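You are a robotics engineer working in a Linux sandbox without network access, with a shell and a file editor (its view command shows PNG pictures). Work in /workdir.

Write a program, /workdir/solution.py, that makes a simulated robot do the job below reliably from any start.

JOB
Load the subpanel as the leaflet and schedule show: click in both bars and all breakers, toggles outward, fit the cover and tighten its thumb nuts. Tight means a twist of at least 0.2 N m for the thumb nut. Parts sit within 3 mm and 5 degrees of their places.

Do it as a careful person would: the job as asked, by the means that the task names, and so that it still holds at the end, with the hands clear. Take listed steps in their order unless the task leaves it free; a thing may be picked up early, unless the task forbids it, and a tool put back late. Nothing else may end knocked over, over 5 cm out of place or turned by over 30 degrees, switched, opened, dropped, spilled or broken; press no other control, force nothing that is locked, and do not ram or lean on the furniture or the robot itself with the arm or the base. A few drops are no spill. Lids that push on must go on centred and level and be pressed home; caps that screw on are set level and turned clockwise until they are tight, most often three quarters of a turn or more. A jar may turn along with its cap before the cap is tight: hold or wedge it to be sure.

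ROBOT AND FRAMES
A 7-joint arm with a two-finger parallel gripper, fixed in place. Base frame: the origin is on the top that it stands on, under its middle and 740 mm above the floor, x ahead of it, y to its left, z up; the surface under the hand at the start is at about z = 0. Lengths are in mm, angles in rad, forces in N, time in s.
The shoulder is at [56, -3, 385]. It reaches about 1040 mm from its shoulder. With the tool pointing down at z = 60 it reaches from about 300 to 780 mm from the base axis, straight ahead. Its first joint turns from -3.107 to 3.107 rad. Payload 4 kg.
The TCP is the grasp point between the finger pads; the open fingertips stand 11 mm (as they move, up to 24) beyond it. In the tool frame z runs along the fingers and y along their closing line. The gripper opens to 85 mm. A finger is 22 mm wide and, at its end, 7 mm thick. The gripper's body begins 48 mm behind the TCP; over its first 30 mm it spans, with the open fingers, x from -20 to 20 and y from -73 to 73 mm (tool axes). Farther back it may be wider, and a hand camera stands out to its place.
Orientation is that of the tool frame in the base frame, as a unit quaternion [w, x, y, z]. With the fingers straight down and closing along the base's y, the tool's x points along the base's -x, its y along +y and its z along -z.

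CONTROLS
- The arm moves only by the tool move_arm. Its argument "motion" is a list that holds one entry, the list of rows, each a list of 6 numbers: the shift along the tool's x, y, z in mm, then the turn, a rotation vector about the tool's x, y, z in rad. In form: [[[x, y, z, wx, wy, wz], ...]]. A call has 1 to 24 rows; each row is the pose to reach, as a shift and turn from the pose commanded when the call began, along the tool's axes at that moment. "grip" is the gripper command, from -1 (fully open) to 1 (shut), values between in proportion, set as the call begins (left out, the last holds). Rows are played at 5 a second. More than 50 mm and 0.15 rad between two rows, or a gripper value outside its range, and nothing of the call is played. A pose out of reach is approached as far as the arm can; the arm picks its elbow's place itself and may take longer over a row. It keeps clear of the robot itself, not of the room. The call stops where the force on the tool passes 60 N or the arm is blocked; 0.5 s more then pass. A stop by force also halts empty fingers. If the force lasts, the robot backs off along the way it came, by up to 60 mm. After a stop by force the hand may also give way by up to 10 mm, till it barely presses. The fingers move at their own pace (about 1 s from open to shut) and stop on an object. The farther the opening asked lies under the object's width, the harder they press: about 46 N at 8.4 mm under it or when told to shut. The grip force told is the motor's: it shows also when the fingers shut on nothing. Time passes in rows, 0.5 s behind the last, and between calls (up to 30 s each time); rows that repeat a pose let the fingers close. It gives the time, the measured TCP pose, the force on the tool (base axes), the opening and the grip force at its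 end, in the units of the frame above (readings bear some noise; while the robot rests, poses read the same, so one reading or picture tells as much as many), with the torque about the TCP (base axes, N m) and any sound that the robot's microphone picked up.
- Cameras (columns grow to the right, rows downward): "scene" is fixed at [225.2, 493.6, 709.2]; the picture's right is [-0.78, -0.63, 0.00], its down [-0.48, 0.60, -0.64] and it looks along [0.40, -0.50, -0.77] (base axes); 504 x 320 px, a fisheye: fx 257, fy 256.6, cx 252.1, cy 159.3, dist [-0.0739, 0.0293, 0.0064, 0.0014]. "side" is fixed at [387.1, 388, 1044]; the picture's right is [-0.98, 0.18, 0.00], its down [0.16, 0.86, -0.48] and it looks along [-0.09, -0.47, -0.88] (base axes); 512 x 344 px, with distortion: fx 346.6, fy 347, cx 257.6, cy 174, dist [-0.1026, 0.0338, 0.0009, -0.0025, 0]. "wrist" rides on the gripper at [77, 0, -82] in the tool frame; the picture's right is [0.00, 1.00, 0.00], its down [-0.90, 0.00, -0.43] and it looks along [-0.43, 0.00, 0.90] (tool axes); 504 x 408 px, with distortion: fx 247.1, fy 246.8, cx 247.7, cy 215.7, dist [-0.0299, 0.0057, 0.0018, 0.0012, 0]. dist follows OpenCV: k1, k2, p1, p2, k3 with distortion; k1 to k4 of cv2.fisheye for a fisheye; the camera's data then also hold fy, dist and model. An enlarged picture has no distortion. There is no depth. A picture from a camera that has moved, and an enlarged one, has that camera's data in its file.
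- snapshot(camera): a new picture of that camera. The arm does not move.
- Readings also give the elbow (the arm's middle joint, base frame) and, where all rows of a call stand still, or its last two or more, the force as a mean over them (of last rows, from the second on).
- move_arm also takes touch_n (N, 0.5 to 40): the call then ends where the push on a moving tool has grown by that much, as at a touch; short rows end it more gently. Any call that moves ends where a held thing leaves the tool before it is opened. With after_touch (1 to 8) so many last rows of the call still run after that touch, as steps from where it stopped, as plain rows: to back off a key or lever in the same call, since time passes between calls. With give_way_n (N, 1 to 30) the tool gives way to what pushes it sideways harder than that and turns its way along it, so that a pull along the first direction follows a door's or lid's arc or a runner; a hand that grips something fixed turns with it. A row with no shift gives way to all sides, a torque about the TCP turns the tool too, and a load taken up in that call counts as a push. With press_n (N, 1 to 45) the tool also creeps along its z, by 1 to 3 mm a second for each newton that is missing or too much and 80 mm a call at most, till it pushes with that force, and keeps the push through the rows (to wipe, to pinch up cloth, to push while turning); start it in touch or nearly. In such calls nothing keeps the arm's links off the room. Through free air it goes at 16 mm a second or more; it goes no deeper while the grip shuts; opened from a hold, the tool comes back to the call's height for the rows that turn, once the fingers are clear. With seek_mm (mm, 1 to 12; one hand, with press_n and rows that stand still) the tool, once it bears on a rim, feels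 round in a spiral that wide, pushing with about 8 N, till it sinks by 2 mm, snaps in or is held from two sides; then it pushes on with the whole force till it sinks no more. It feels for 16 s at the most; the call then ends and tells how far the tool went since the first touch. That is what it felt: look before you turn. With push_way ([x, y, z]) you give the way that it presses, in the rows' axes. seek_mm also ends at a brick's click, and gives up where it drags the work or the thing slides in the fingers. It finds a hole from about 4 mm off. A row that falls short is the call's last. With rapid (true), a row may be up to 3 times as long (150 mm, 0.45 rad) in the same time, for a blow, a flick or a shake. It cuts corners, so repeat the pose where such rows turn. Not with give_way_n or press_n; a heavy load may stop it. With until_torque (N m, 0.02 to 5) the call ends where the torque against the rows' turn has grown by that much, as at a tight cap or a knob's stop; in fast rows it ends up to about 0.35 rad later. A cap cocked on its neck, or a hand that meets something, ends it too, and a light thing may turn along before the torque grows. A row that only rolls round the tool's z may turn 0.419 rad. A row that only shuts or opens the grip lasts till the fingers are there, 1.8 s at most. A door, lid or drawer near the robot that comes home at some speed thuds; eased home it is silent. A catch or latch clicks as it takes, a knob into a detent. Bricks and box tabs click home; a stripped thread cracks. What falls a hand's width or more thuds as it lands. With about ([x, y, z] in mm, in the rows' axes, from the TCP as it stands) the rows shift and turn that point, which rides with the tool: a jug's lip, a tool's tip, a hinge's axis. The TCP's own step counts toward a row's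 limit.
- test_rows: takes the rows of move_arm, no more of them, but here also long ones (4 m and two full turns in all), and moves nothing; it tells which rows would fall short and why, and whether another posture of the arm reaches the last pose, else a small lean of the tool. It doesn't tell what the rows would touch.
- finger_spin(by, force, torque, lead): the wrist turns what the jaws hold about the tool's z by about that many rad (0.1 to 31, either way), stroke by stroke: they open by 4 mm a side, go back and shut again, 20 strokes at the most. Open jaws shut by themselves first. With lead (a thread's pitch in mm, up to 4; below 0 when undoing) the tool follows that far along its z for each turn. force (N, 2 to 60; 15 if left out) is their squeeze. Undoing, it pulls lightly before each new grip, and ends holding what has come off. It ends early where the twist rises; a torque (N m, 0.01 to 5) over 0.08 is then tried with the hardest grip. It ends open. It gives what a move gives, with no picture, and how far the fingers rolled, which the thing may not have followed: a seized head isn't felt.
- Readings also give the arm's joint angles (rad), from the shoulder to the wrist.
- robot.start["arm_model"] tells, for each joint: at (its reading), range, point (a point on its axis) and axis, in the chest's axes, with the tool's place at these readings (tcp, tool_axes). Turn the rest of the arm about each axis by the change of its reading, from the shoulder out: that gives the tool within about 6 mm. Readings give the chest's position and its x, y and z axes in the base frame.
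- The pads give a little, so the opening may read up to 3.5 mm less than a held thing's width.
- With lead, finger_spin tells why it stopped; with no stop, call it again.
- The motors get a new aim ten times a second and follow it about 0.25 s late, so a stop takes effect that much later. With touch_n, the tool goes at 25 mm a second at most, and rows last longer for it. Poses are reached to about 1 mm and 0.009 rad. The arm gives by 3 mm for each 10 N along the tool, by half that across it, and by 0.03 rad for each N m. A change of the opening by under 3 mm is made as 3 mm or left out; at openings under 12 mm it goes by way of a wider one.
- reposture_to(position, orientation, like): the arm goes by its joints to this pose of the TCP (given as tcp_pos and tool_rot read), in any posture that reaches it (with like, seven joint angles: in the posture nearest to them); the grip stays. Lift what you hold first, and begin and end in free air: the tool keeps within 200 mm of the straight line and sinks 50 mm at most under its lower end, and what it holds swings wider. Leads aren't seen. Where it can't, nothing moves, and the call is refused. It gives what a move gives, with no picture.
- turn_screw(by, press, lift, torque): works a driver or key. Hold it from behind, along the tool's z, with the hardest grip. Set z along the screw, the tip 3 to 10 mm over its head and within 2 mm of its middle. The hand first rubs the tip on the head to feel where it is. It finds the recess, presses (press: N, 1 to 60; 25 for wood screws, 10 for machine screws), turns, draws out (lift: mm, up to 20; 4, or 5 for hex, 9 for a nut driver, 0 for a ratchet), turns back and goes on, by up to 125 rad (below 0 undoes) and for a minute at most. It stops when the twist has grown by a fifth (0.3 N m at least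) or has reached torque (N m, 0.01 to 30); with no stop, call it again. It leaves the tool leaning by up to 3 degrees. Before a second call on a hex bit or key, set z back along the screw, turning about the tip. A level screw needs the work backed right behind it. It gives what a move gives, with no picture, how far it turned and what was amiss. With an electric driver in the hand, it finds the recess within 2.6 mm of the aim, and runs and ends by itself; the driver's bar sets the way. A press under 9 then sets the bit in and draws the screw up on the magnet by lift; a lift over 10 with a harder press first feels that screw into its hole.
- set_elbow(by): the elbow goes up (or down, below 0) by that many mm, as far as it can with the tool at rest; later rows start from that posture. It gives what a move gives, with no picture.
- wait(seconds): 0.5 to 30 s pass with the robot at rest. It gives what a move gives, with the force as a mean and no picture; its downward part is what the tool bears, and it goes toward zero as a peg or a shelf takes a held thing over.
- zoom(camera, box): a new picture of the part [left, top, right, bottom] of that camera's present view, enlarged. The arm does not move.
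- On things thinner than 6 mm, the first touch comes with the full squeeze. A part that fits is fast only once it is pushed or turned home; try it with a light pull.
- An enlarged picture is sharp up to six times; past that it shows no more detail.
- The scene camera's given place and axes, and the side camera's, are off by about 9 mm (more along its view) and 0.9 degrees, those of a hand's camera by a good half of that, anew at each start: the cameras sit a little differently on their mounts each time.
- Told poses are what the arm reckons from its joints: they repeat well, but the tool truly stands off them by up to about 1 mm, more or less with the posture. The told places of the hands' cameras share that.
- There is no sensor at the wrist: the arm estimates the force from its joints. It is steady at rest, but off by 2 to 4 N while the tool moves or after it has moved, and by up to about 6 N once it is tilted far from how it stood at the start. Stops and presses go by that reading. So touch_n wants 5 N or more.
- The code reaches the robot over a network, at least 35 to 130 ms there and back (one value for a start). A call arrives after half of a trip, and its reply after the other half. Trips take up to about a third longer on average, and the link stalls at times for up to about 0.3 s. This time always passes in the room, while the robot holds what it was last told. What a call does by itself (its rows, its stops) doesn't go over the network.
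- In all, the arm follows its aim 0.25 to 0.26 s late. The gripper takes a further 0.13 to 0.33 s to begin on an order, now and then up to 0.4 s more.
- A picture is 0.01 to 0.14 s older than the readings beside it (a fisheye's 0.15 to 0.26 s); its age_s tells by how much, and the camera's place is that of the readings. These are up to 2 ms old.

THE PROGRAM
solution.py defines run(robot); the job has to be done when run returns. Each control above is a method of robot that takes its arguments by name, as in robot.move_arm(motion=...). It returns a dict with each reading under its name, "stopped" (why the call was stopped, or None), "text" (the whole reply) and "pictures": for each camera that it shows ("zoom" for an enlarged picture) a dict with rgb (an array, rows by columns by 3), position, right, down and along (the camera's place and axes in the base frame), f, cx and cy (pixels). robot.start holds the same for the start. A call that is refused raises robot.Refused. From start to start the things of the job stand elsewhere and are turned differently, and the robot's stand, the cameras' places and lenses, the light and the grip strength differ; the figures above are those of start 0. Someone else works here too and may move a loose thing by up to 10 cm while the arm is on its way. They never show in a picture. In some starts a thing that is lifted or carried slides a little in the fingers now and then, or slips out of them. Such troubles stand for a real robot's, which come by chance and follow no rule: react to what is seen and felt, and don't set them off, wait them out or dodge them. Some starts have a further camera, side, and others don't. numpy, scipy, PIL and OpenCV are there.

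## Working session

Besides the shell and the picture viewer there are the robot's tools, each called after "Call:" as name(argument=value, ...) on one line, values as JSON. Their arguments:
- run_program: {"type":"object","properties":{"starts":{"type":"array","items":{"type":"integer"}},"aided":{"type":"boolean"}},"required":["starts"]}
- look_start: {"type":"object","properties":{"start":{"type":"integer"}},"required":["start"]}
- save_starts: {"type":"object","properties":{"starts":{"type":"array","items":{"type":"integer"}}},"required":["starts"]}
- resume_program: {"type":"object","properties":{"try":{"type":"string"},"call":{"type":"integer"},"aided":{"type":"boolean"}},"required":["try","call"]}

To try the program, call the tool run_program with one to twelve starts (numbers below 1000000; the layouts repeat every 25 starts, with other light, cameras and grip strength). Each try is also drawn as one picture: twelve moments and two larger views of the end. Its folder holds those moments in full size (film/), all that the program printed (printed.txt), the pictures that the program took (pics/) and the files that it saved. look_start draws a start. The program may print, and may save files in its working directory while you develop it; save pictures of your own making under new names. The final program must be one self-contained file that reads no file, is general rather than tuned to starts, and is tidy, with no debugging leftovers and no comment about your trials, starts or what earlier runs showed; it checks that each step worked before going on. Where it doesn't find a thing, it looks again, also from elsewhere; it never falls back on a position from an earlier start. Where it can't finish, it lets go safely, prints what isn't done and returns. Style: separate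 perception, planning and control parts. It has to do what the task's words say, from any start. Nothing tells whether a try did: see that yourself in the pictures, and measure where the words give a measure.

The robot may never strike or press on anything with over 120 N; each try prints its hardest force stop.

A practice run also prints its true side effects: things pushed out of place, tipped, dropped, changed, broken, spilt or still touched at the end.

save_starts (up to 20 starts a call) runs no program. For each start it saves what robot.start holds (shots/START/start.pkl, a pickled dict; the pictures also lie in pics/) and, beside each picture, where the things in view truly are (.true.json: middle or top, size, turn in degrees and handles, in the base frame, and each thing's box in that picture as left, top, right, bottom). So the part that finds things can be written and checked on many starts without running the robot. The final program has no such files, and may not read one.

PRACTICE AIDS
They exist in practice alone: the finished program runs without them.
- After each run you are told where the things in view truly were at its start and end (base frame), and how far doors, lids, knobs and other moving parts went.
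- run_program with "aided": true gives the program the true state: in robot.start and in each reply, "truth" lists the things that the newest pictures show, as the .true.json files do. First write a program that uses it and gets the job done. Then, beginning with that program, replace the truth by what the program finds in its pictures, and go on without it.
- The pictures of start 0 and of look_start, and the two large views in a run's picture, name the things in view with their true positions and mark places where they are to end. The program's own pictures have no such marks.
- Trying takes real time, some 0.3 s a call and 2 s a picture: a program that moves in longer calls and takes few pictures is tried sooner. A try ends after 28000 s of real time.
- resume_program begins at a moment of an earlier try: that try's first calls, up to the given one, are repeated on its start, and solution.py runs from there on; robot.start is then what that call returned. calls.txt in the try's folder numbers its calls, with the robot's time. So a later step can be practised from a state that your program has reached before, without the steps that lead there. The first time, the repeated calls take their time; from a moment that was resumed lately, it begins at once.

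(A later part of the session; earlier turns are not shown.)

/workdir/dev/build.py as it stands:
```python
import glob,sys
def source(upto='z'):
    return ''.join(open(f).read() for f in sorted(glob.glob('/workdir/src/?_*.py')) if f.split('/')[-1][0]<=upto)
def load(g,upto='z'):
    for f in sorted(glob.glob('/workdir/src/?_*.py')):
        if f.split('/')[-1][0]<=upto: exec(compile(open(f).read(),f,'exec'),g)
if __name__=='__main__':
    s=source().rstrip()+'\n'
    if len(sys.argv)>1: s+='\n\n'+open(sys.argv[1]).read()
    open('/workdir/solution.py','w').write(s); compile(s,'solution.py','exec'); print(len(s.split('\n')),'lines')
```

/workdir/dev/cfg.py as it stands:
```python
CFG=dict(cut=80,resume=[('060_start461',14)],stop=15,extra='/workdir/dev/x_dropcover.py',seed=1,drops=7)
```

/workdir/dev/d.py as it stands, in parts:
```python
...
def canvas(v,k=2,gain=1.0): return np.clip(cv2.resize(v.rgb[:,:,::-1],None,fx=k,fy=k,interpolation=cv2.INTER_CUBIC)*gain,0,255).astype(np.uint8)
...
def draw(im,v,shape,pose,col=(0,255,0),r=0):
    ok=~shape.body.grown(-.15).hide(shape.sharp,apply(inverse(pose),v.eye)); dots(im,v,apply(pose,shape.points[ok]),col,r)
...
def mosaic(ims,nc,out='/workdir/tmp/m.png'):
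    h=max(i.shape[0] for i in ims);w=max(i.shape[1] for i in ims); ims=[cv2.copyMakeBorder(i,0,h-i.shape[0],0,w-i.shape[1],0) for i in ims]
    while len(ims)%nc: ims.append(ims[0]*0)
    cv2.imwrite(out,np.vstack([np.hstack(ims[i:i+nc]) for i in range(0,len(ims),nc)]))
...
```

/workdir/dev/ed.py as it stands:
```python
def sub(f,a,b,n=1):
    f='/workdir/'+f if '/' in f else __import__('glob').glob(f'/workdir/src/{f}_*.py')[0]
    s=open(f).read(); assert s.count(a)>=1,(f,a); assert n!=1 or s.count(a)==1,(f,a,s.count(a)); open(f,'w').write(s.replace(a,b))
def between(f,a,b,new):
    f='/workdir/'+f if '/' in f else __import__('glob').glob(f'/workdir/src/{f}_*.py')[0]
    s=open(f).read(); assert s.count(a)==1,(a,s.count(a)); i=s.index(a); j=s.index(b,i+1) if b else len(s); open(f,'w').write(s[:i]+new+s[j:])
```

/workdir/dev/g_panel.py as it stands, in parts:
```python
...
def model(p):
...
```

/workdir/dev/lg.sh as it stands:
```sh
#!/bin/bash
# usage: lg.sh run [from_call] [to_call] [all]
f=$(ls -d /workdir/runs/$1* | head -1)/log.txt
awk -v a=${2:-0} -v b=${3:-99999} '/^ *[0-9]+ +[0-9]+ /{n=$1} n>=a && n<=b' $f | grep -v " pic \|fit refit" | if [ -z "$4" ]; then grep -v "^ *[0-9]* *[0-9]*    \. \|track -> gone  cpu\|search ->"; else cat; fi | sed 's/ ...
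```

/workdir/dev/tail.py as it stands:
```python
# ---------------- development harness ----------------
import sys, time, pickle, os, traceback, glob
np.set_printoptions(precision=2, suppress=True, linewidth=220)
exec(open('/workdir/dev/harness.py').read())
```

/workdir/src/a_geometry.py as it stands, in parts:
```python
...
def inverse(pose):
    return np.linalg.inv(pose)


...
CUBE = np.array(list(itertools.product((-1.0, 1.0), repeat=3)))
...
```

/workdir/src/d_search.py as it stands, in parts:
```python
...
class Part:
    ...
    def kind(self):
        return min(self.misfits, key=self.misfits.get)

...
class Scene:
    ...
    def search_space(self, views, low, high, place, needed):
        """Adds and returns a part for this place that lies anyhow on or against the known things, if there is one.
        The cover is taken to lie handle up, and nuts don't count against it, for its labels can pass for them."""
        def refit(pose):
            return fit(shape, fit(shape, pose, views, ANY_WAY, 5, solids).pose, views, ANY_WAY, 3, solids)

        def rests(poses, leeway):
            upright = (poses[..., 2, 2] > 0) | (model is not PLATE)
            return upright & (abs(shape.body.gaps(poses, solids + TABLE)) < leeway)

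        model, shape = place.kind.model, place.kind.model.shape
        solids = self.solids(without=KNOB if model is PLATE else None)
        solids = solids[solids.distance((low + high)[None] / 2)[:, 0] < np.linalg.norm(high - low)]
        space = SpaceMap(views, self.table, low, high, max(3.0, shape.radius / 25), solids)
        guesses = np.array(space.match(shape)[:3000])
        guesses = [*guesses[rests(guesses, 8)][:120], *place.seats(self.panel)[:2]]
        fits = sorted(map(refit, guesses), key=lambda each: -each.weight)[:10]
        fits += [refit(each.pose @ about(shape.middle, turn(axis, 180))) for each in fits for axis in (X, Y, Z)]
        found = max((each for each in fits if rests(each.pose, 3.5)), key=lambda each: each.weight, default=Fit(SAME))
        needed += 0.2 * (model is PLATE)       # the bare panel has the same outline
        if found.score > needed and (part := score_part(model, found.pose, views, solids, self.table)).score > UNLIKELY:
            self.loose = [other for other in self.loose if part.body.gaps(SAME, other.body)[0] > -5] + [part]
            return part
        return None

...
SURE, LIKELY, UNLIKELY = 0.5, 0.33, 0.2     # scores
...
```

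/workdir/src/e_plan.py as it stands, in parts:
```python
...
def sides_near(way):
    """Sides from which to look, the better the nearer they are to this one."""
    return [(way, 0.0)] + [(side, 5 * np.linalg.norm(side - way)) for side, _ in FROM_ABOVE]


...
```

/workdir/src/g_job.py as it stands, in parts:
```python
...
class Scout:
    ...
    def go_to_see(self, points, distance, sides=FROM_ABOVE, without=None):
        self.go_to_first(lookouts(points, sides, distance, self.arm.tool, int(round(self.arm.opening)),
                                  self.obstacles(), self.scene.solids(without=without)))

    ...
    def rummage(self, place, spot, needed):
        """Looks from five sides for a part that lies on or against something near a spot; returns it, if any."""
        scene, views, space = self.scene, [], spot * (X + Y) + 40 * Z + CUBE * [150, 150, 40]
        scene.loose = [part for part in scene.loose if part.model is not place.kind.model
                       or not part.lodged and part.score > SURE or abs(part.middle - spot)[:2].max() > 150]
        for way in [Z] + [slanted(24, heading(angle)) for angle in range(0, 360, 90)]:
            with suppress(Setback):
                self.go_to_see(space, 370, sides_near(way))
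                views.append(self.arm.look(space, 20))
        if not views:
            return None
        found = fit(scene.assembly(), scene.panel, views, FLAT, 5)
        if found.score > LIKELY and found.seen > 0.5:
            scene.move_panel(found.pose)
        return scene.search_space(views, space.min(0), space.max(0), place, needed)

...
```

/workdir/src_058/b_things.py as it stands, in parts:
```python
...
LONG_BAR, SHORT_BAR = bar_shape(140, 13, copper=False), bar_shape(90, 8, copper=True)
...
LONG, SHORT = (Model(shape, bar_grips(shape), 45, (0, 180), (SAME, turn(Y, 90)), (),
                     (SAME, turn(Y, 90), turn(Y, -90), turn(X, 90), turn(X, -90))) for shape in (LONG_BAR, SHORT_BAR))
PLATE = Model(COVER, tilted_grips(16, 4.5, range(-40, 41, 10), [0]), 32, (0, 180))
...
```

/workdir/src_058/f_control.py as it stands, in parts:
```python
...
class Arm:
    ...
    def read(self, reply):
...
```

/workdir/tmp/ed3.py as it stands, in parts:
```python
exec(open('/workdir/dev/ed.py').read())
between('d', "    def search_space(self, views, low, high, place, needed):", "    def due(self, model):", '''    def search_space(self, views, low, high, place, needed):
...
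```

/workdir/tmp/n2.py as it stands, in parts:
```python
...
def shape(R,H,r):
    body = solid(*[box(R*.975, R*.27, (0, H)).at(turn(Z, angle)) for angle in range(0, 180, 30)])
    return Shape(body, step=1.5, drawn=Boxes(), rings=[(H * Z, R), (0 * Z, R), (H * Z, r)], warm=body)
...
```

```bash
cd /workdir && grep -E "DROP|rummage ->|SETBACK|in_hand|carry|pick_up ->|inspect ->|tour|drag|fit confirm|fit rummage" runs/061_start461/log.txt | sed 's/  */ /g' | cut -c1-175 | head -100
```

```text
 840 1655 inspect -> <cover [ -36 -392 9] +z s=0.83 g=1.0> cpu=0.9
 843 1661 fit confirm s=0.83 seen=0.37 [ 0.5 0.1 0.1 -0. 0. -0.1]
 848 1668 pick_up -> w=16 tilt=0 cpu=0.2
 849 1671 DROP 1 [132. 27.1 115.3 0. 0. 178.7]
 853 1675 SETBACK it slipped out of the fingers
 869 1697 fit rummage s=0.67 seen=1.54 [-5.7 0.6 0. 0. -0. 1.6]
 869 1697 rummage -> ('None', None) cpu=46.7
 879 1743 fit rummage s=0.64 seen=1.87 [ 0. -0.4 -0. 0. -0. 0. ]
 879 1743 rummage -> ('None', None) cpu=52.5
 879 1743 tour 
 899 1810 SETBACK the hand cannot get there
 910 1836 SETBACK the hand cannot get there
 922 1860 inspect -> <cover [ 29 -496 9] +z s=0.78 g=1.1> cpu=0.8
 925 1865 fit confirm s=0.82 seen=0.37 [-0.6 -0.3 0.2 -0. -0. 0. ]
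 933 1874 pick_up -> w=16 tilt=0 cpu=0.2
 934 1877 DROP 2 [255. 3.2 110.7 0. -0.4 -54.3]
 938 1881 SETBACK it slipped out of the fingers
 953 1899 fit rummage s=0.47 seen=0.86 [ 0. 0.3 -0. 0. -0. 0.1]
 953 1899 rummage -> ('<cover [ 104 -393 50] +z s=0.76 g=1.0>', (np.True_, array([256.3, 3.2, 41. , -6.1, 11.7, -54.4]))) cpu=36.2
 956 1932 fit confirm s=0.81 seen=0.43 [-0.3 -0.2 0. 0. 0. -0.1]
 961 1939 pick_up -> w=16 tilt=13 cpu=0.7
 962 1941 carry -> place=False tilt=0 cpu=0.1
 969 1949 inspect -> <cover [ -13 -395 9] +z s=0.82 g=1.0> cpu=0.7
 971 1952 fit confirm s=0.82 seen=0.41 [-0. 0.2 0.1 -0. -0. -0. ]
 976 1958 pick_up -> w=16 tilt=0 cpu=0.1
 977 1963 DROP 3 [ 35. 9.4 101.8 -0.2 -0.2 -8.4]
 981 1967 SETBACK it slipped out of the fingers
 996 1988 fit rummage s=0.26 seen=1.78 [ 0.2 -1.1 -0. -0. -0. -0.2]
 996 1988 rummage -> ('<cover [ 262 -236 92] +z s=0.75 g=0.8>', (np.True_, array([ 35.4, 9. , 83. , 2.6, -0.1, 171.4]))) cpu=39.7
 999 2023 fit confirm s=0.75 seen=0.40 [ 0.4 -0. 0.3 0. -0. -0.1]
1004 2029 pick_up -> w=16 tilt=2 cpu=0.9
1005 2034 carry -> place=False tilt=0 cpu=0.2
1012 2041 inspect -> <cover [ -55 -383 9] +z s=0.75 g=0.9> cpu=0.7
1014 2044 fit confirm s=0.85 seen=0.44 [ 0.3 0.2 0.1 0. 0. -0. ]
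1019 2050 pick_up -> w=16 tilt=0 cpu=0.2
1020 2053 DROP 4 [253.5 -21.9 103.4 -0.2 -0.3 155.2]
1024 2057 SETBACK it slipped out of the fingers
1039 2075 fit rummage s=0.51 seen=1.02 [ 0. 0.7 -0. -0. -0. -0.2]
1039 2075 rummage -> ('<cover [ 85 -373 49] +z s=0.76 g=1.0>', (np.True_, array([255.1, -24.4, 40.5, 17.7, 3.7, 155.6]))) cpu=40.2
1042 2109 fit confirm s=0.79 seen=0.44 [-0.2 0.6 0.2 -0. 0.1 0. ]
1047 2115 pick_up -> w=16 tilt=13 cpu=1.1
1048 2118 carry -> place=False tilt=0 cpu=0.1
1056 2130 inspect -> <cover [ -27 -382 9] +z s=0.80 g=0.9> cpu=0.6
1059 2136 fit confirm s=0.82 seen=0.43 [-0.2 0.9 -0.2 0. 0. -0. ]
1064 2142 pick_up -> w=16 tilt=0 cpu=0.2
1065 2147 DROP 5 [ 79.7 12.9 108.8 0.2 0.1 161.4]
1069 2151 SETBACK it slipped out of the fingers
1083 2170 fit rummage s=0.34 seen=1.73 [ 0.2 -0.7 -0. 0. -0. 0.1]
1083 2170 rummage -> ('<cover [ 232 -275 86] +z s=0.82 g=1.0>', (np.True_, array([ 82.8, 13.9, 77.4, -1.7, 10.1, -19. ]))) cpu=37.0
1086 2204 fit confirm s=0.79 seen=0.44 [-0.1 -0.4 0.1 0. -0. 0.1]
1091 2211 pick_up -> w=16 tilt=10 cpu=1.1
1093 2218 carry -> place=False tilt=0 cpu=0.1
1100 2225 inspect -> <cover [ -99 -368 9] +z s=0.78 g=1.0> cpu=0.7
1102 2228 fit confirm s=0.78 seen=0.43 [ 0.1 -0.5 0.1 -0. 0. -0.1]
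1107 2234 pick_up -> w=16 tilt=0 cpu=0.2
1109 2241 DROP 6 [107.4 26.9 188.3 -0.3 0.2 -0. ]
1113 2245 SETBACK it slipped out of the fingers
1129 2265 fit rummage s=0.53 seen=1.72 [-0.4 0.1 0. -0. -0. -0. ]
1129 2265 rummage -> ('<cover [ 150 -389 51] +z s=0.69 g=1.1>', (np.True_, array([ 221.5, 33.9, 42.1, -26.5, -0.2, -178. ]))) cpu=37.8
1132 2299 fit confirm s=0.76 seen=0.40 [ 0.2 -0.2 0.5 -0. -0. 0. ]
1137 2306 pick_up -> w=16 tilt=17 cpu=1.0
1138 2308 carry -> place=False tilt=0 cpu=0.1
1145 2316 inspect -> <cover [ 1 -407 9] +z s=0.78 g=1.0> cpu=0.7
1147 2319 fit confirm s=0.84 seen=0.44 [-0.5 0.1 -0.2 -0. 0.1 -0. ]
1152 2325 pick_up -> w=16 tilt=0 cpu=0.1
1153 2327 DROP 7 [222.7 7.1 104.7 -0.5 -0. 172. ]
1157 2331 SETBACK it slipped out of the fingers
1171 2348 fit rummage s=0.42 seen=1.20 [-0.1 0.3 0. 0. -0. 0. ]
1171 2348 rummage -> ('<cover [ 126 -372 52] +z s=0.78 g=1.1>', (np.True_, array([225.5, 4.5, 42.9, 23.9, 1.4, 171.9]))) cpu=36.5
1174 2382 fit confirm s=0.78 seen=0.44 [-0.1 0.3 0.3 -0. 0. 0. ]
1179 2388 pick_up -> w=16 tilt=16 cpu=0.6
1180 2391 carry -> place=False tilt=0 cpu=0.2
1187 2400 inspect -> <cover [-113 -354 9] +z s=0.78 g=1.0> cpu=0.7
1189 2403 fit confirm s=0.85 seen=0.44 [-0.3 0.3 -0.1 -0. 0. 0.1]
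1194 2409 pick_up -> w=16 tilt=0 cpu=0.1
1196 2415 in_hand s=0.84 seen=0.26 w=954 [ 0.2 0.4 0.1 0.1 -0. -0.1] 
1196 2415 carry -> place=True tilt=0 cpu=2.5
1202 2426 SETBACK dev stop
```

```bash
cd /workdir && python - <<'E'
exec(open('/workdir/dev/ed.py').read())
sub('d', "        needed += 0.2 * (model is PLATE)       # the bare panel has the same outline\n", "        needed = 0.6 if model is PLATE else needed      # the open panel has the cover's outline too\n")
sub('g', '''        scene, views, space = self.scene, [], spot * (X + Y) + 40 * Z + CUBE * [150, 150, 40]
        scene.loose = [part for part in scene.loose if part.model is not place.kind.model
                       or not part.lodged and part.score > SURE or abs(part.middle - spot)[:2].max() > 150]
''', '''        scene, views, reach = self.scene, [], max(150, 1.3 * place.kind.model.shape.radius)
        space = spot * (X + Y) + 40 * Z + CUBE * [reach, reach, 40]
        scene.loose = [part for part in scene.loose if part.model is not place.kind.model
                       or not part.lodged and part.score > SURE or abs(part.middle - spot)[:2].max() > reach]
''')
sub('g', "self.go_to_see(space, 370, sides_near(way))", "self.go_to_see(space, 220 + reach, sides_near(way))")
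E
echo "CFG=dict(cut=80,resume=[('060_start455',14)],stop=15,extra='/workdir/dev/x_dropcover.py',seed=2,drops=8,away=(10,200))" > dev/cfg.py; python dev/build.py dev/tail.py
```

```text
2464 lines
```

Call:
resume_program(try="060_start455", call=710)

```text
start 455: the program ran to its end; ended at 2401 s after 428 calls; force stops 0; side effects: none; picture: runs/062_start455/film.png
truly, at the start (base frame, mm): subpanel middle [310.0, 100.0, 42.0], turned -90.0 degrees; panel cover middle [207.0, -243.0, 9.0], turned -89.0 degrees; neutral bar middle [451.0, -183.0, 7.0], turned 170.0 degrees; ground bar middle [610.0, -174.0, 7.0], turned -121.0 degrees; dryer breaker middle [404.0, 422.0, 34.0], turned -93.0 degrees; fifteen amp breaker middle [196.0, 466.0, 12.0], turned -132.0 degrees; ground fault breaker middle [488.0, 466.0, 12.0], turned 89.0 degrees; fifteen amp breaker middle [102.0, 522.0, 12.0], turned 123.0 degrees; fifteen amp breaker middle [246.0, 314.0, 12.0], turned -35.0 degrees; ground fault breaker middle [496.0, 138.0, 12.0], turned 59.0 degrees; twenty amp breaker middle [495.0, 365.0, 12.0], turned -146.0 degrees; arc fault breaker middle [139.0, 324.0, 12.0], turned -89.0 degrees; twenty amp breaker middle [261.0, 643.0, 12.0], turned -103.0 degrees; range breaker middle [450.0, 568.0, 25.0], turned -95.0 degrees; arc fault breaker middle [301.0, 483.0, 12.0], turned 102.0 degrees; twenty amp breaker middle [322.0, 299.0, 12.0], turned -80.0 degrees
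truly, at the end (base frame, mm): subpanel middle [310.0, 100.0, 42.0], turned -90.0 degrees; panel cover middle [311.0, 100.0, 75.0], turned -90.0 degrees; neutral bar middle [310.0, 213.0, 47.0], turned -90.0 degrees; ground bar middle [310.0, -13.0, 47.0], turned -90.0 degrees; dryer breaker middle [374.0, 141.0, 48.0], turned -90.0 degrees; fifteen amp breaker middle [336.0, 141.0, 48.0], turned -90.0 degrees; ground fault breaker middle [310.0, 141.0, 48.0], turned -90.0 degrees; fifteen amp breaker middle [285.0, 141.0, 48.0], turned -90.0 degrees; fifteen amp breaker middle [260.0, 141.0, 48.0], turned -90.0 degrees; ground fault breaker middle [234.0, 141.0, 48.0], turned -90.0 degrees; twenty amp breaker middle [387.0, 58.0, 48.0], turned -90.0 degrees; arc fault breaker middle [361.0, 58.0, 48.0], turned -90.0 degrees; twenty amp breaker middle [336.0, 58.0, 48.0], turned -90.0 degrees; range breaker middle [298.0, 58.0, 48.0], turned -90.0 degrees; arc fault breaker middle [260.0, 58.0, 48.0], turned -90.0 degrees; twenty amp breaker middle [234.0, 58.0, 48.0], turned -90.0 degrees
cover, on the studs: it is no longer where it was; trying again
cover, on the studs: it slipped out of the fingers; trying again
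cover, on the studs: it slipped out of the fingers; trying again
cover, on the studs: it slipped out of the fingers; trying again
cover, on the studs: it slipped out of the fingers; trying again
cover, on the studs: it slipped out of the fingers; trying again
cover, on the studs: it slipped out of the fingers; trying again
cover, on the studs: it slipped out of the fingers; trying again
cover, on the studs: it slipped out of the fingers; trying again
Stopped: dev stop. Not done: thumb nut (back stud); thumb nut (front stud)
step 15 t=2401 real=945
```

```bash
cd /workdir && grep -E "DROP|rummage ->|SETBACK|inspect ->|tour|drag|fit rummage|let_go snaps=.*pops=[1-9]" runs/062_start455/log.txt | sed 's/  */ /g' | cut -c1-175 | head -70
```

```text
 714 1476 inspect -> <cover [ 207 -243 9] +z s=0.78 g=0.9> cpu=0.9
 717 1482 SETBACK it is no longer where it was
 721 1486 inspect -> None cpu=0.7
 721 1486 tour 
 768 1569 inspect -> <cover [ 287 -234 9] +z s=0.76 g=1.0> cpu=0.7
 777 1585 DROP 1 [ 44.5 31. 108.2 0.2 0.1 0.3]
 781 1590 SETBACK it slipped out of the fingers
 796 1610 fit rummage s=0.24 seen=1.82 [ 0.1 0.2 -0. -0. -0. -0.2]
 796 1610 rummage -> ('<cover [342 55 91] +z s=0.71 g=1.5>', (np.True_, array([44.9, 31. , 82.2, -0.5, 0.1, 0.3]))) cpu=43.9
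 812 1666 inspect -> <cover [331 378 9] +z s=0.68 g=1.0> cpu=0.9
 821 1682 DROP 2 [-56.9 29.5 120.8 0.4 0.4 22.7]
 825 1686 SETBACK it slipped out of the fingers
 841 1710 fit rummage s=0.23 seen=1.81 [-0.1 0.3 0. 0. -0. 0. ]
 841 1710 rummage -> ('<cover [341 165 89] +z s=0.74 g=1.3>', (np.True_, array([-63.7, 30.4, 80.6, -2.2, -10.2, 22.7]))) cpu=51.5
 859 1772 inspect -> <cover [331 379 9] +z s=0.75 g=1.1> cpu=0.9
 867 1787 DROP 3 [-153.6 46.9 111.7 0.6 0.4 52.6]
 871 1792 SETBACK it slipped out of the fingers
 885 1813 fit rummage s=0.38 seen=1.76 [ 0.1 0.2 -0. 0. -0. 0. ]
 885 1813 rummage -> ('<cover [360 292 61] +z s=0.74 g=1.5>', (np.True_, array([-189.7, 49.4, 51.9, -8.3, -15.2, 56.2]))) cpu=49.3
 904 1873 inspect -> <cover [350 379 9] +z s=0.78 g=1.0> cpu=0.6
 912 1888 DROP 4 [-21.3 15.2 124.9 0.3 0.1 9.4]
 916 1893 SETBACK it slipped out of the fingers
 930 1912 fit rummage s=0.21 seen=1.79 [-0.1 0.1 0. -0. -0. -0.1]
 930 1912 rummage -> ('<cover [326 121 92] +z s=0.73 g=1.3>', (np.True_, array([ -21.6, 15.7, 82.6, 0.2, -1.3, -170.5]))) cpu=53.2
 947 1971 inspect -> <cover [311 379 9] +z s=0.70 g=1.0> cpu=0.8
 955 1985 DROP 5 [-114.3 32.9 117.7 -0.5 0.8 -137.8]
 959 1990 SETBACK it slipped out of the fingers
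 974 2010 fit rummage s=0.31 seen=1.81 [ 0.1 -0.4 -0. -0. -0. -0.1]
 974 2010 rummage -> ('<cover [344 239 76] +z s=0.72 g=1.3>', (np.True_, array([-137.7, 33.2, 67.1, -4.2, -9.6, 45.2]))) cpu=50.5
 992 2069 inspect -> <cover [171 379 9] +z s=0.76 g=1.1> cpu=0.8
1000 2086 DROP 6 [-141.8 31.9 115.1 0.5 0. 17.4]
1004 2090 SETBACK it slipped out of the fingers
1018 2112 fit rummage s=0.35 seen=1.80 [-0.3 -0.1 0. 0. -0. 0.1]
1018 2112 rummage -> ('<cover [343 297 56] +z s=0.74 g=1.5>', (np.True_, array([-194.7, 32.8, 47.8, 28.2, -2.1, -175.7]))) cpu=47.0
1035 2173 inspect -> <cover [130 400 9] +z s=0.74 g=0.9> cpu=0.9
1043 2190 DROP 7 [ -39.8 10.4 125.3 0. 0.1 -165.8]
1047 2194 SETBACK it slipped out of the fingers
1061 2214 fit rummage s=0.22 seen=1.79 [ 0.3 0.3 -0. 0. -0. 0. ]
1061 2214 rummage -> ('<cover [319 134 92] +z s=0.75 g=1.3>', (np.True_, array([ -33.8, 8.9, 82.6, 3.2, -0.7, -172.8]))) cpu=44.3
1078 2272 inspect -> <cover [110 399 9] +z s=0.77 g=1.0> cpu=0.7
1086 2287 DROP 8 [ -11.4 8.5 100.3 0.1 -0.3 -179.9]
1090 2292 SETBACK it slipped out of the fingers
1104 2311 fit rummage s=0.20 seen=1.88 [-0. -0.2 0. -0. -0. -0.1]
1104 2311 rummage -> ('<cover [319 111 92] +z s=0.69 g=1.4>', (np.True_, array([-11. , 8.8, 83.3, -0.3, -2. , 0.1]))) cpu=45.4
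1121 2371 inspect -> <cover [110 399 9] +z s=0.73 g=0.9> cpu=0.8
1137 2398 SETBACK dev stop
```

```bash
cd /workdir && ls runs | tail -5 && cat dev/cfg.py && diff src_058/d_search.py src/d_search.py; awk 'length>120{print FILENAME": "FNR}' src/*.py; python dev/anom.py 060 | cut -c1-260
```

```text
060_start461
060_start462
060_start463
061_start461
062_start455
CFG=dict(cut=80,resume=[('060_start455',14)],stop=15,extra='/workdir/dev/x_dropcover.py',seed=2,drops=8,away=(10,200))
323,325c323,326
<     def solids(self, without=None, with_panel=True):
<         parts = [part.body for part in self.loose + self.fitted if part is not without]
<         return solid(self.fixtures(), *parts, *([PANEL.body.at(self.panel)] if with_panel else []))
---
>     def solids(self, without=None):
>         """Everything that is known to be there; `without` is a part, or a model for all of its parts."""
>         parts = [part.body for part in self.loose + self.fitted if without not in (part, part.model)]
>         return solid(self.fixtures(), *parts, PANEL.body.at(self.panel))
404c405,406
<         """Adds and returns a part for this place that lies anyhow on or against the known things, if there is one."""
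---
>         """Adds and returns a part for this place that lies anyhow on or against the known things, if there is one.
>         The cover is taken to lie handle up, and nuts don't count against it, for its labels can pass for them."""
409c411,412
<             return abs(shape.body.gaps(poses, solids + TABLE)) < leeway
---
>             upright = (poses[..., 2, 2] > 0) | (model is not PLATE)
>             return upright & (abs(shape.body.gaps(poses, solids + TABLE)) < leeway)
411c414,415
<         model, shape, solids = place.kind.model, place.kind.model.shape, self.solids()
---
>         model, shape = place.kind.model, place.kind.model.shape
>         solids = self.solids(without=KNOB if model is PLATE else None)
418a423
>         needed = 0.6 if model is PLATE else needed      # the open panel has the cover's outline too
420c425
<             self.loose.append(part)
---
>             self.loose = [other for other in self.loose if part.body.gaps(SAME, other.body)[0] > -5] + [part]
060_start452 | 0:seek | 0:45N | 0:45N | 0:45N | 0:45N | 0:45N | 0:45N | 0:it does not go@198 | 0:it slipped out of@252 | 1:it slipped out of@349 | 9:it slipped out of@725 | 11:45N | 12:it slipped out of@867 | 16:seek
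060_start453 | 0:seek | 2:it is no longer@210 | 2:45N
060_start454 | 10:it is no longer@587 | 11:45N | 12:seek
060_start455 | 0:seek | 14:it is no longer@717 | 14:tour@721
060_start456 | 1:seek | 8:seek | 10:it slipped out of@565 | 13:it slipped out of@727
060_start457 | 1:it slipped out of@149 | 3:it does not go@315 | 5:it slipped out of@386 | 5:it slipped out of@419 | 7:tour@499 | 11:it is no longer@762 | 14:it slipped out of@867 | 14:tour@892 | 14:tour@939 | 14:tour@984 | 14:no cover is to@1032 | 14:there was
060_start458 | 0:seek | 6:it slipped out of@410 | 7:it slipped out of@468 | 8:the fingers met something@539 | 11:seek | 11:45N
060_start459 | 15:seek
060_start460 | 0:it is no longer@86 | 11:45N
060_start461 | 1:it slipped out of@156 | 10:seek | 10:it does not go@631 | 10:it does not go@668 | 11:it slipped out of@735 | 14:it slipped out of@850 | 14:tour@877 | 14:tour@920 | 14:tour@965 | 14:no cover is to@1004 | 14:tour@1015 | 14:tour@1056 | 14:tour@11
060_start462 | 1:it slipped out of@125 | 1:seek | 5:it slipped out of@302 | 8:the fingers met something@443 | 15:it slipped out of@751 | 15:it slipped out of@770
060_start463 | 2:45N | 11:45N
```

```bash
cd /workdir && W=185 dev/lg.sh 060_start452 118 200 all | sed -E 's/ q \[[^]]*\] el [0-9]+//' | cut -c1-170 | head -62; W=185 dev/lg.sh 060_start452 198 300 | cut -c1-150 | head -40
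```

```text
 118 320 . 1 p [ 508.5 -268.9 54.4] F [-3.6 0.4 -1.6] Tz 0.4 op 14.1
 119 322 . 13 touch_n=8.0 p [ 509.3 -269.1 28.8] F [-1. 1.2 2.2] Tz 0.35 op 14.1 stopped in row 12: touch
 119 322 let_go snaps=0 pops=0
 120 324 . 1 grip=0.39 p [ 509.3 -269.1 28.7] F [-0.9 1.2 1.5] Tz 0.35 op 26.1
 121 325 . 3 p [ 531.1 -255.8 53.4] F [-2.2 0.2 0.5] Tz 0.24 op 26.1
 121 325 pick_up <neutral b [ 496 -276 9] +z s=0.50 g=0.3 scr=1.0>
 122 331 . 19 p [ 508.1 -265.8 73. ] F [0.7 0. 0.9] Tz 0.07 op 26.1
 123 332 . set_elbow by=300 p [ 507.9 -265.9 72.8] F [-0.4 1.9 -0.2] Tz 0.2 op 26.1 OOR row 1
 124 336 . 19 p [ 496.5 -276.2 64.1] F [ 0.3 1.6 -0.3] Tz 0.06 op 26.1
 125 338 . set_elbow by=300 p [ 496.4 -276.4 64. ] F [ 2.2 -0.1 -0.8] Tz -0.09 op 26.1 OOR row 1
 126 338 fit confirm s=0.64 seen=0.95 [ 0.6 -0.4 0.2 -0. -0. -0.1]
 127 339 . 1 p [ 496. -278. 63.5] F [2.2 2.4 0.6] Tz -0.02 op 26.1
 128 341 . 7 touch_n=12 p [ 495.7 -277.6 28.4] F [2.5 1.4 3.5] Tz -0.1 op 26.1
 129 342 . 1 p [ 496.5 -277. 29. ] F [0.6 0.8 0.9] Tz -0.15 op 26.1
 130 343 . 1 grip=1.0 p [ 496.5 -277. 28.9] F [0. 1.1 0.6] Tz -0.13 op 14.1
 131 344 . 3 p [ 496.1 -277. 49.8] F [ 0.5 1.1 -2.8] Tz -0.05 op 14.1
 131 344 pick_up -> w=14 tilt=0 cpu=1.7
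 132 349 . 18 p [298.6 257.8 111.3] F [0.2 2. 0. ] Tz -0.1 op 14.1
 133 349 in_hand s=0.43 seen=0.79 w=95 [ 0. -1. 0. -0. 0. 0.1] 
 133 349 carry -> place=True tilt=0 cpu=1.5
 133 349 install 
 133 349 fit install s=0.49 seen=0.36 [ 0.1 -0.5 0.4 0. -0. -0.1]
 134 351 . 1 p [299.6 256.8 112.3] F [ 1.1 2.3 -1.1] Tz -0.05 op 14.1
 135 353 . 8 touch_n=10 p [299.9 257.2 75.5] F [1. 2.8 0.5] Tz 0.05 op 14.1
 136 354 . 1 p [300. 257.3 74. ] F [1.1 1.4 0.7] Tz 0.04 op 14.1
 137 355 . 1 p [299.1 257.6 72.9] F [ 1.4 2.3 -1.5] Tz 0.02 op 14.1
 138 356 . 1 p [299.5 257.8 74.5] F [ 0.5 1.1 -0.2] Tz 0.02 op 14.1
 139 356 . 1 p [298.8 256.8 74.3] F [ 0.3 1.5 -1.2] Tz 0.04 op 14.1
 140 358 . 6 touch_n=8.0 p [299.6 256.5 70.4] F [ 0.7 1.9 -0.1] Tz -0.06 op 14.1 stopped in row 5: touch
 141 358 in_hand s=0.53 seen=0.78 w=190 [ 0. 1.3 -0.5 0. -0. -0.1] 
 142 376 . 5 press_n=10 push_way= seek_mm=3 p [299. 257.4 66.4] F [-5.1 -2.5 9. ] Tz 0.2 op 14.1 the tool went since the first touch: [-0.6, 0.
 143 378 . 5 press_n=32 push_way= p [299.9 257.4 66.3] F [-6.2 -5.6 30.8] Tz -0.04 op 14.1
 144 380 . 5 press_n=45 push_way= p [300. 257.5 66.2] F [-7.2 -7.3 43.3] Tz -0.02 op 14.1
 145 380 . 2 p [300. 257.4 66.2] F [-1.2 -0.8 9.2] Tz 0.06 op 14.1
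 146 381 . 1 p [300.1 257.2 66.5] F [ 0.5 0.3 -1.3] Tz 0.04 op 14.1
 147 382 . 1 p [300.1 257.1 74.1] F [ 1.1 1.6 -1.8] Tz 0.0 op 14.1
 148 382 in_hand s=0.49 seen=0.77 w=139 [ 0.2 -0.7 0.1 -0. 0. -0.3] 
 149 384 . 1 p [299.6 257.9 75.3] F [ 0.7 2. -0.5] Tz 0.02 op 14.1
 150 385 . 1 p [299.6 258. 73.3] F [ 0.3 2.3 -2. ] Tz 0.02 op 14.1
 151 386 . 1 p [300.1 258. 73.6] F [0.8 0.4 1. ] Tz 0.0 op 14.1
 152 387 . 1 p [299. 256.6 74.4] F [ 1.3 0.1 -1.7] Tz 0.07 op 14.1
 153 388 . 6 touch_n=8.0 p [299.7 257.6 67.8] F [-0.6 -0.2 2. ] Tz 0.0 op 14.1 stopped in row 6: touch
 154 390 . 5 press_n=32 push_way= p [299.7 256.9 65.9] F [-2.7 -2.7 30.9] Tz 0.02 op 14.1
 155 392 . 5 press_n=45 push_way= p [299.6 256.9 65.7] F [-4.4 -4.4 42.7] Tz 0.0 op 14.1
 156 392 . 2 p [299.4 256.8 65.8] F [0.4 0.5 6.7] Tz 0.06 op 14.1
 157 393 . 1 p [299. 256.7 66.2] F [-0.5 0.9 -1.5] Tz 0.03 op 14.1
 158 394 . 1 p [299.2 256.4 73.5] F [-0.3 1. -1.6] Tz -0.04 op 14.1
 159 394 in_hand s=0.51 seen=0.74 w=209 [-0.2 3.4 3.6 4.9 -0. -0.2] SLID
 160 396 . 1 p [300.8 258. 73.9] F [ 2. -1.3 -1.4] Tz 0.0 op 14.1
 161 397 . 1 p [301.2 257.1 74.5] F [ 0.4 1.3 -1.1] Tz 0.06 op 14.1
 162 399 . 6 touch_n=8.0 p [301.4 257.2 65.7] F [ 1. 1.5 -0.1] Tz 0.05 op 14.1 stopped in row 6: touch
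 163 400 . 5 press_n=32 push_way= p [301.4 257.1 65.5] F [-1.8 -4. 29.5] Tz 0.06 op 14.1
 164 402 . 5 press_n=45 push_way= p [301.4 257.1 65.3] F [-2.6 -5.4 42.8] Tz 0.07 op 14.1
 165 403 . 2 p [301.3 256.9 65.3] F [ 0.9 1.9 11.8] Tz 0.11 op 14.1
 166 404 . 1 p [301.2 256.8 67. ] F [ 1.4 1.4 -2.5] Tz -0.09 op 14.1
 167 405 . 1 p [300.7 256.6 73.6] F [ 0.8 1.2 -1.6] Tz -0.07 op 14.1
 168 405 in_hand s=0.45 seen=0.77 w=129 [-0.1 -0.4 -0. -0. -0. -0.3] 
 169 407 . 1 p [300.1 256.1 73.7] F [ 1.6 1.3 -1.8] Tz -0.05 op 14.1
 170 409 . 6 touch_n=8.0 p [300.2 256.5 65.4] F [0. 0.9 1.7] Tz -0.07 op 14.1 stopped in row 6: touch
 171 410 . 5 press_n=32 push_way= p [300.3 256.6 65. ] F [-1.9 -3.6 32. ] Tz -0.06 op 14.1
 172 412 . 5 press_n=45 push_way= p [300.3 256.6 65. ] F [-3. -4.8 44.1] Tz -0.13 op 14.1
 173 413 . 2 p [299.6 256.3 65.1] F [-1.3 3.1 7.2] Tz -0.09 op 14.1
 198 440 SETBACK it does not go in
 198 440 PRINT neutral bar, left holder: it does not go in; trying again
 198 440 recover 
 200 446 in_hand s=0.51 seen=0.12 w=51 [ -0.2 0.1 -20. 46.4 -0.2 0.1] SLID
 202 448 in_hand s=0.44 seen=0.16 w=47 [ -0.2 -1.6 -18. 44.3 -0.1 0.1] SLID
 206 463 in_hand s=0.42 seen=0.59 w=108 [-0.2 14. -8.4 47.8 -0.4 0.4] SLID
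 208 464 in_hand s=0.67 seen=0.49 w=174 [ 1. 14.6 -15.1 42.5 -0.8 1.3] SLID
 211 471 in_hand s=0.67 seen=0.49 w=188 [ 0.1 -0.7 -0.3 0. -0. 0.2] 
 211 471 carry -> place=False tilt=3 cpu=4.3
 211 471 set_down 
 213 476 let_go snaps=0 pops=0
 215 478 inspect <neutral b [ 496 -276 70] +y s=0.50 g=0.3 scr=1.0>
 218 481 track -> gone <neutral b [ 496 -276 70] +y s=0.50 g=0.3 scr=1.0> cpu=0.1
 218 481 inspect -> None cpu=5.0
 218 481 inspect <neutral b [ 456 -256 7] -x s=0.82 g=0.2 scr=0.0>
 221 487 track -> gone <neutral b [ 496 -276 70] +y s=0.50 g=0.3 scr=1.0> cpu=0.1
 223 496 track -> gone <neutral b [ 496 -276 70] +y s=0.50 g=0.3 scr=1.0> cpu=0.1
 223 496 inspect -> <neutral b [ 457 -255 7] +x s=0.51 g=0.3 scr=1.0> cpu=6.2
 223 496 pick_up <neutral b [ 457 -255 7] +x s=0.51 g=0.3 scr=1.0>
 226 504 fit confirm s=0.85 seen=0.53 [ 0.1 -1.2 0.2 0.1 -0. 0.1]
 231 510 pick_up -> w=18 tilt=45 cpu=1.8
 236 520 in_hand s=0.72 seen=0.17 w=192 [ 0.4 -0.1 -0.1 -0. -0. -0.1] 
 236 520 carry -> place=False tilt=45 cpu=1.3
 236 520 set_down 
 238 525 let_go snaps=0 pops=0
 240 528 pick_up <neutral b [457 -96 70] +y s=0.51 g=0.3 scr=1.0>
 245 541 fit confirm s=0.51 seen=0.93 [-1. 0. -0.5 0. -0. -0.1]
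 250 547 pick_up -> w=14 tilt=45 cpu=1.9
 252 551 SETBACK it slipped out of the fingers
 252 551 PRINT neutral bar, left holder: it slipped out of the fingers; trying again
 252 551 recover 
 256 556 track -> gone <neutral b [ 496 -276 70] +y s=0.50 g=0.3 scr=1.0> cpu=0.1
 256 556 inspect <neutral b [ 456 -106 7] -x s=0.68 g=1.4 scr=0.0>
 259 573 track -> gone <neutral b [ 496 -276 70] +y s=0.50 g=0.3 scr=1.0> cpu=0.2
 261 587 track -> gone <neutral b [ 496 -276 70] +y s=0.50 g=0.3 scr=1.0> cpu=0.1
 261 587 inspect -> <neutral b [ 456 -106 7] -x s=0.62 g=0.3 scr=1.0> cpu=11.7
 261 587 pick_up <neutral b [ 456 -106 7] -x s=0.62 g=0.3 scr=1.0>
 265 596 fit confirm s=0.63 seen=0.95 [ 0.5 0.3 0.8 -0.1 0. 0. ]
 270 602 pick_up -> w=18 tilt=30 cpu=1.4
 273 609 in_hand s=0.55 seen=0.81 w=170 [ 0.3 -0.3 0.2 -0.2 0. -0. ] 
```

```bash
cd /workdir && W=150 dev/lg.sh 060_start452 74 122 | cut -c1-150 | head -30; cat > tmp/b452.py <<'E'
import sys; sys.path.insert(0,'/workdir/dev'); from d import *
vs=RVS('060_start452',76,142); print([v.n for v in vs])
mosaic([canvas(v,1) for v in vs if 'dist' not in v.d][:9],3)
print([v.n for v in vs if 'dist' not in v.d])
E
python tmp/b452.py
```

```text
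 81 211 survey -> 2 boards
<cover [ 239 -202 9] +z s=0.66 g=1.5>
<15 A brea [ 28 398 12] -y s=0.57 g=1.4 mis=0.04/1.66>
<20 A brea [379 555 12] +y s=0.56 g=1.4 mis=0.08/1.39>
<20 A brea [311 453 12] +y s=0.56 g=1.4 mis=0.05/1.39>
<ground fa [143 355 12] -y s=0.55 g=1.2 mis=0.06/0.43>
<15 A brea [208 475 34] +z s=0.54 g=1.4 mis=0.23/1.59>
<20 A brea [197 617 12] +y s=0.53 g=1.5 mis=0.06/1.29>
<arc fault [294 352 12] +y s=0.52 g=1.4 mis=0.11/0.41>
<arc fault [438 361 12] +y s=0.51 g=1.4 mis=0.08/0.61>
<ground fa [472 587 12] -y s=0.48 g=1.4 mis=0.10/0.49>
<dryer bre [472 482 34] +z s=0.47 g=1.3 mis=0.25/1.84>
<range bre [408 694 25] +y s=0.39 g=1.3 mis=0.10/1.87>
<15 A brea [ 91 592 12] -y s=0.38 g=1.4 mis=0.43/1.23>
<neutral b [ 421 -106 7] -x s=0.57 g=1.4 scr=0.0>
<ground ba [655 -95 7] -x s=0.65 g=1.5 scr=0.0>
<thumb nut [ 537 -138 8] +z s=0.67 g=1.6>
<thumb nut [464 10 7] +z s=0.62 g=1.4> cpu=103.2
 81 211 fill ===== 0 neutral bar left holder
 81 211 inspect <neutral b [ 421 -106 7] -x s=0.57 g=1.4 scr=0.0>
 88 262 inspect -> <neutral b [ 421 -106 7] +x s=0.50 g=0.3 scr=1.0> cpu=10.4
 88 262 pick_up <neutral b [ 421 -106 7] +x s=0.50 g=0.3 scr=1.0>
 91 269 fit confirm s=0.78 seen=0.52 [ 0.4 -0.6 0.1 0.1 -0. 0. ]
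 96 276 pick_up -> w=18 tilt=45 cpu=1.6
 99 283 in_hand s=0.73 seen=0.18 w=188 [-0.1 -0.4 0.3 0.1 -0. -0.1] 
 99 283 carry -> place=False tilt=45 cpu=1.3
 99 283 set_down 
 101 288 let_go snaps=0 pops=0
 103 290 pick_up <neutral b [457 -96 70] +y s=0.50 g=0.3 scr=1.0>
 108 303 fit confirm s=0.53 seen=0.93 [-0.4 0.2 -0.1 0. -0.2 -0. ]
[77, 81, 84, 85, 88, 91, 99, 108, 117, 126, 133, 141]
[85, 88, 91, 99, 108, 117, 126, 133, 141]
```

View /workdir/tmp/m.png

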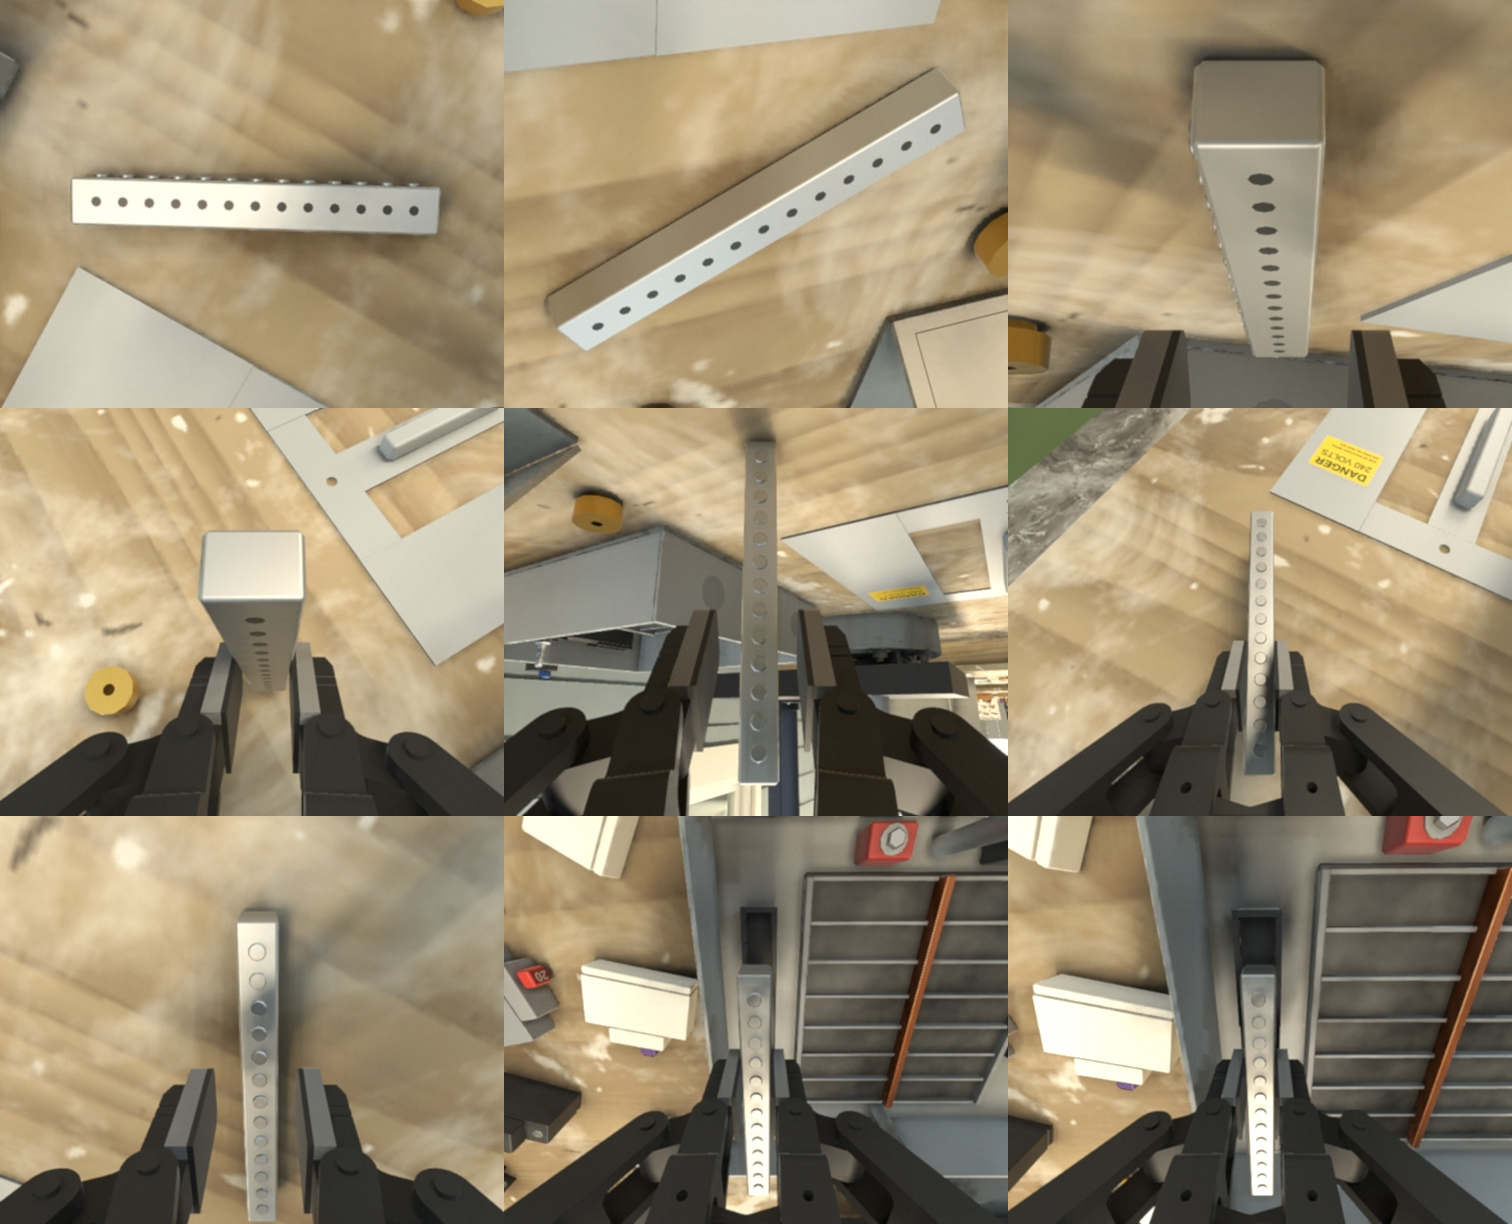

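```bash
cd /workdir && W=150 dev/lg.sh 060_start452 103 122 | cut -c1-150 | head; cat > tmp/b452.py <<'E'
import sys; sys.path.insert(0,'/workdir/dev'); from d import *
ims=[]
for n in (91,99,108,117,126,133):
    v=RV('060_start452',n); im=canvas(v,1.25)
    if v.d['held']: pose=v.tool@inverse(v.d['held'][0])
    else: pose=[p for p in v.scene.loose if p.model is LONG][0].pose
    draw(im,v,LONG_BAR,pose,(0,255,0),0); ims.append(im)
mosaic(ims,3)
E
python tmp/b452.py
```

```text
 103 290 pick_up <neutral b [457 -96 70] +y s=0.50 g=0.3 scr=1.0>
 108 303 fit confirm s=0.53 seen=0.93 [-0.4 0.2 -0.1 0. -0.2 -0. ]
 113 310 pick_up -> w=14 tilt=45 cpu=2.0
 117 318 in_hand s=0.50 seen=0.74 w=140 [ 0.1 -0.4 -0.3 0. 0. -0. ] 
 117 318 carry -> place=False tilt=45 cpu=1.1
 117 318 set_down 
 119 322 let_go snaps=0 pops=0
 121 325 pick_up <neutral b [ 496 -276 9] +z s=0.50 g=0.3 scr=1.0>
```

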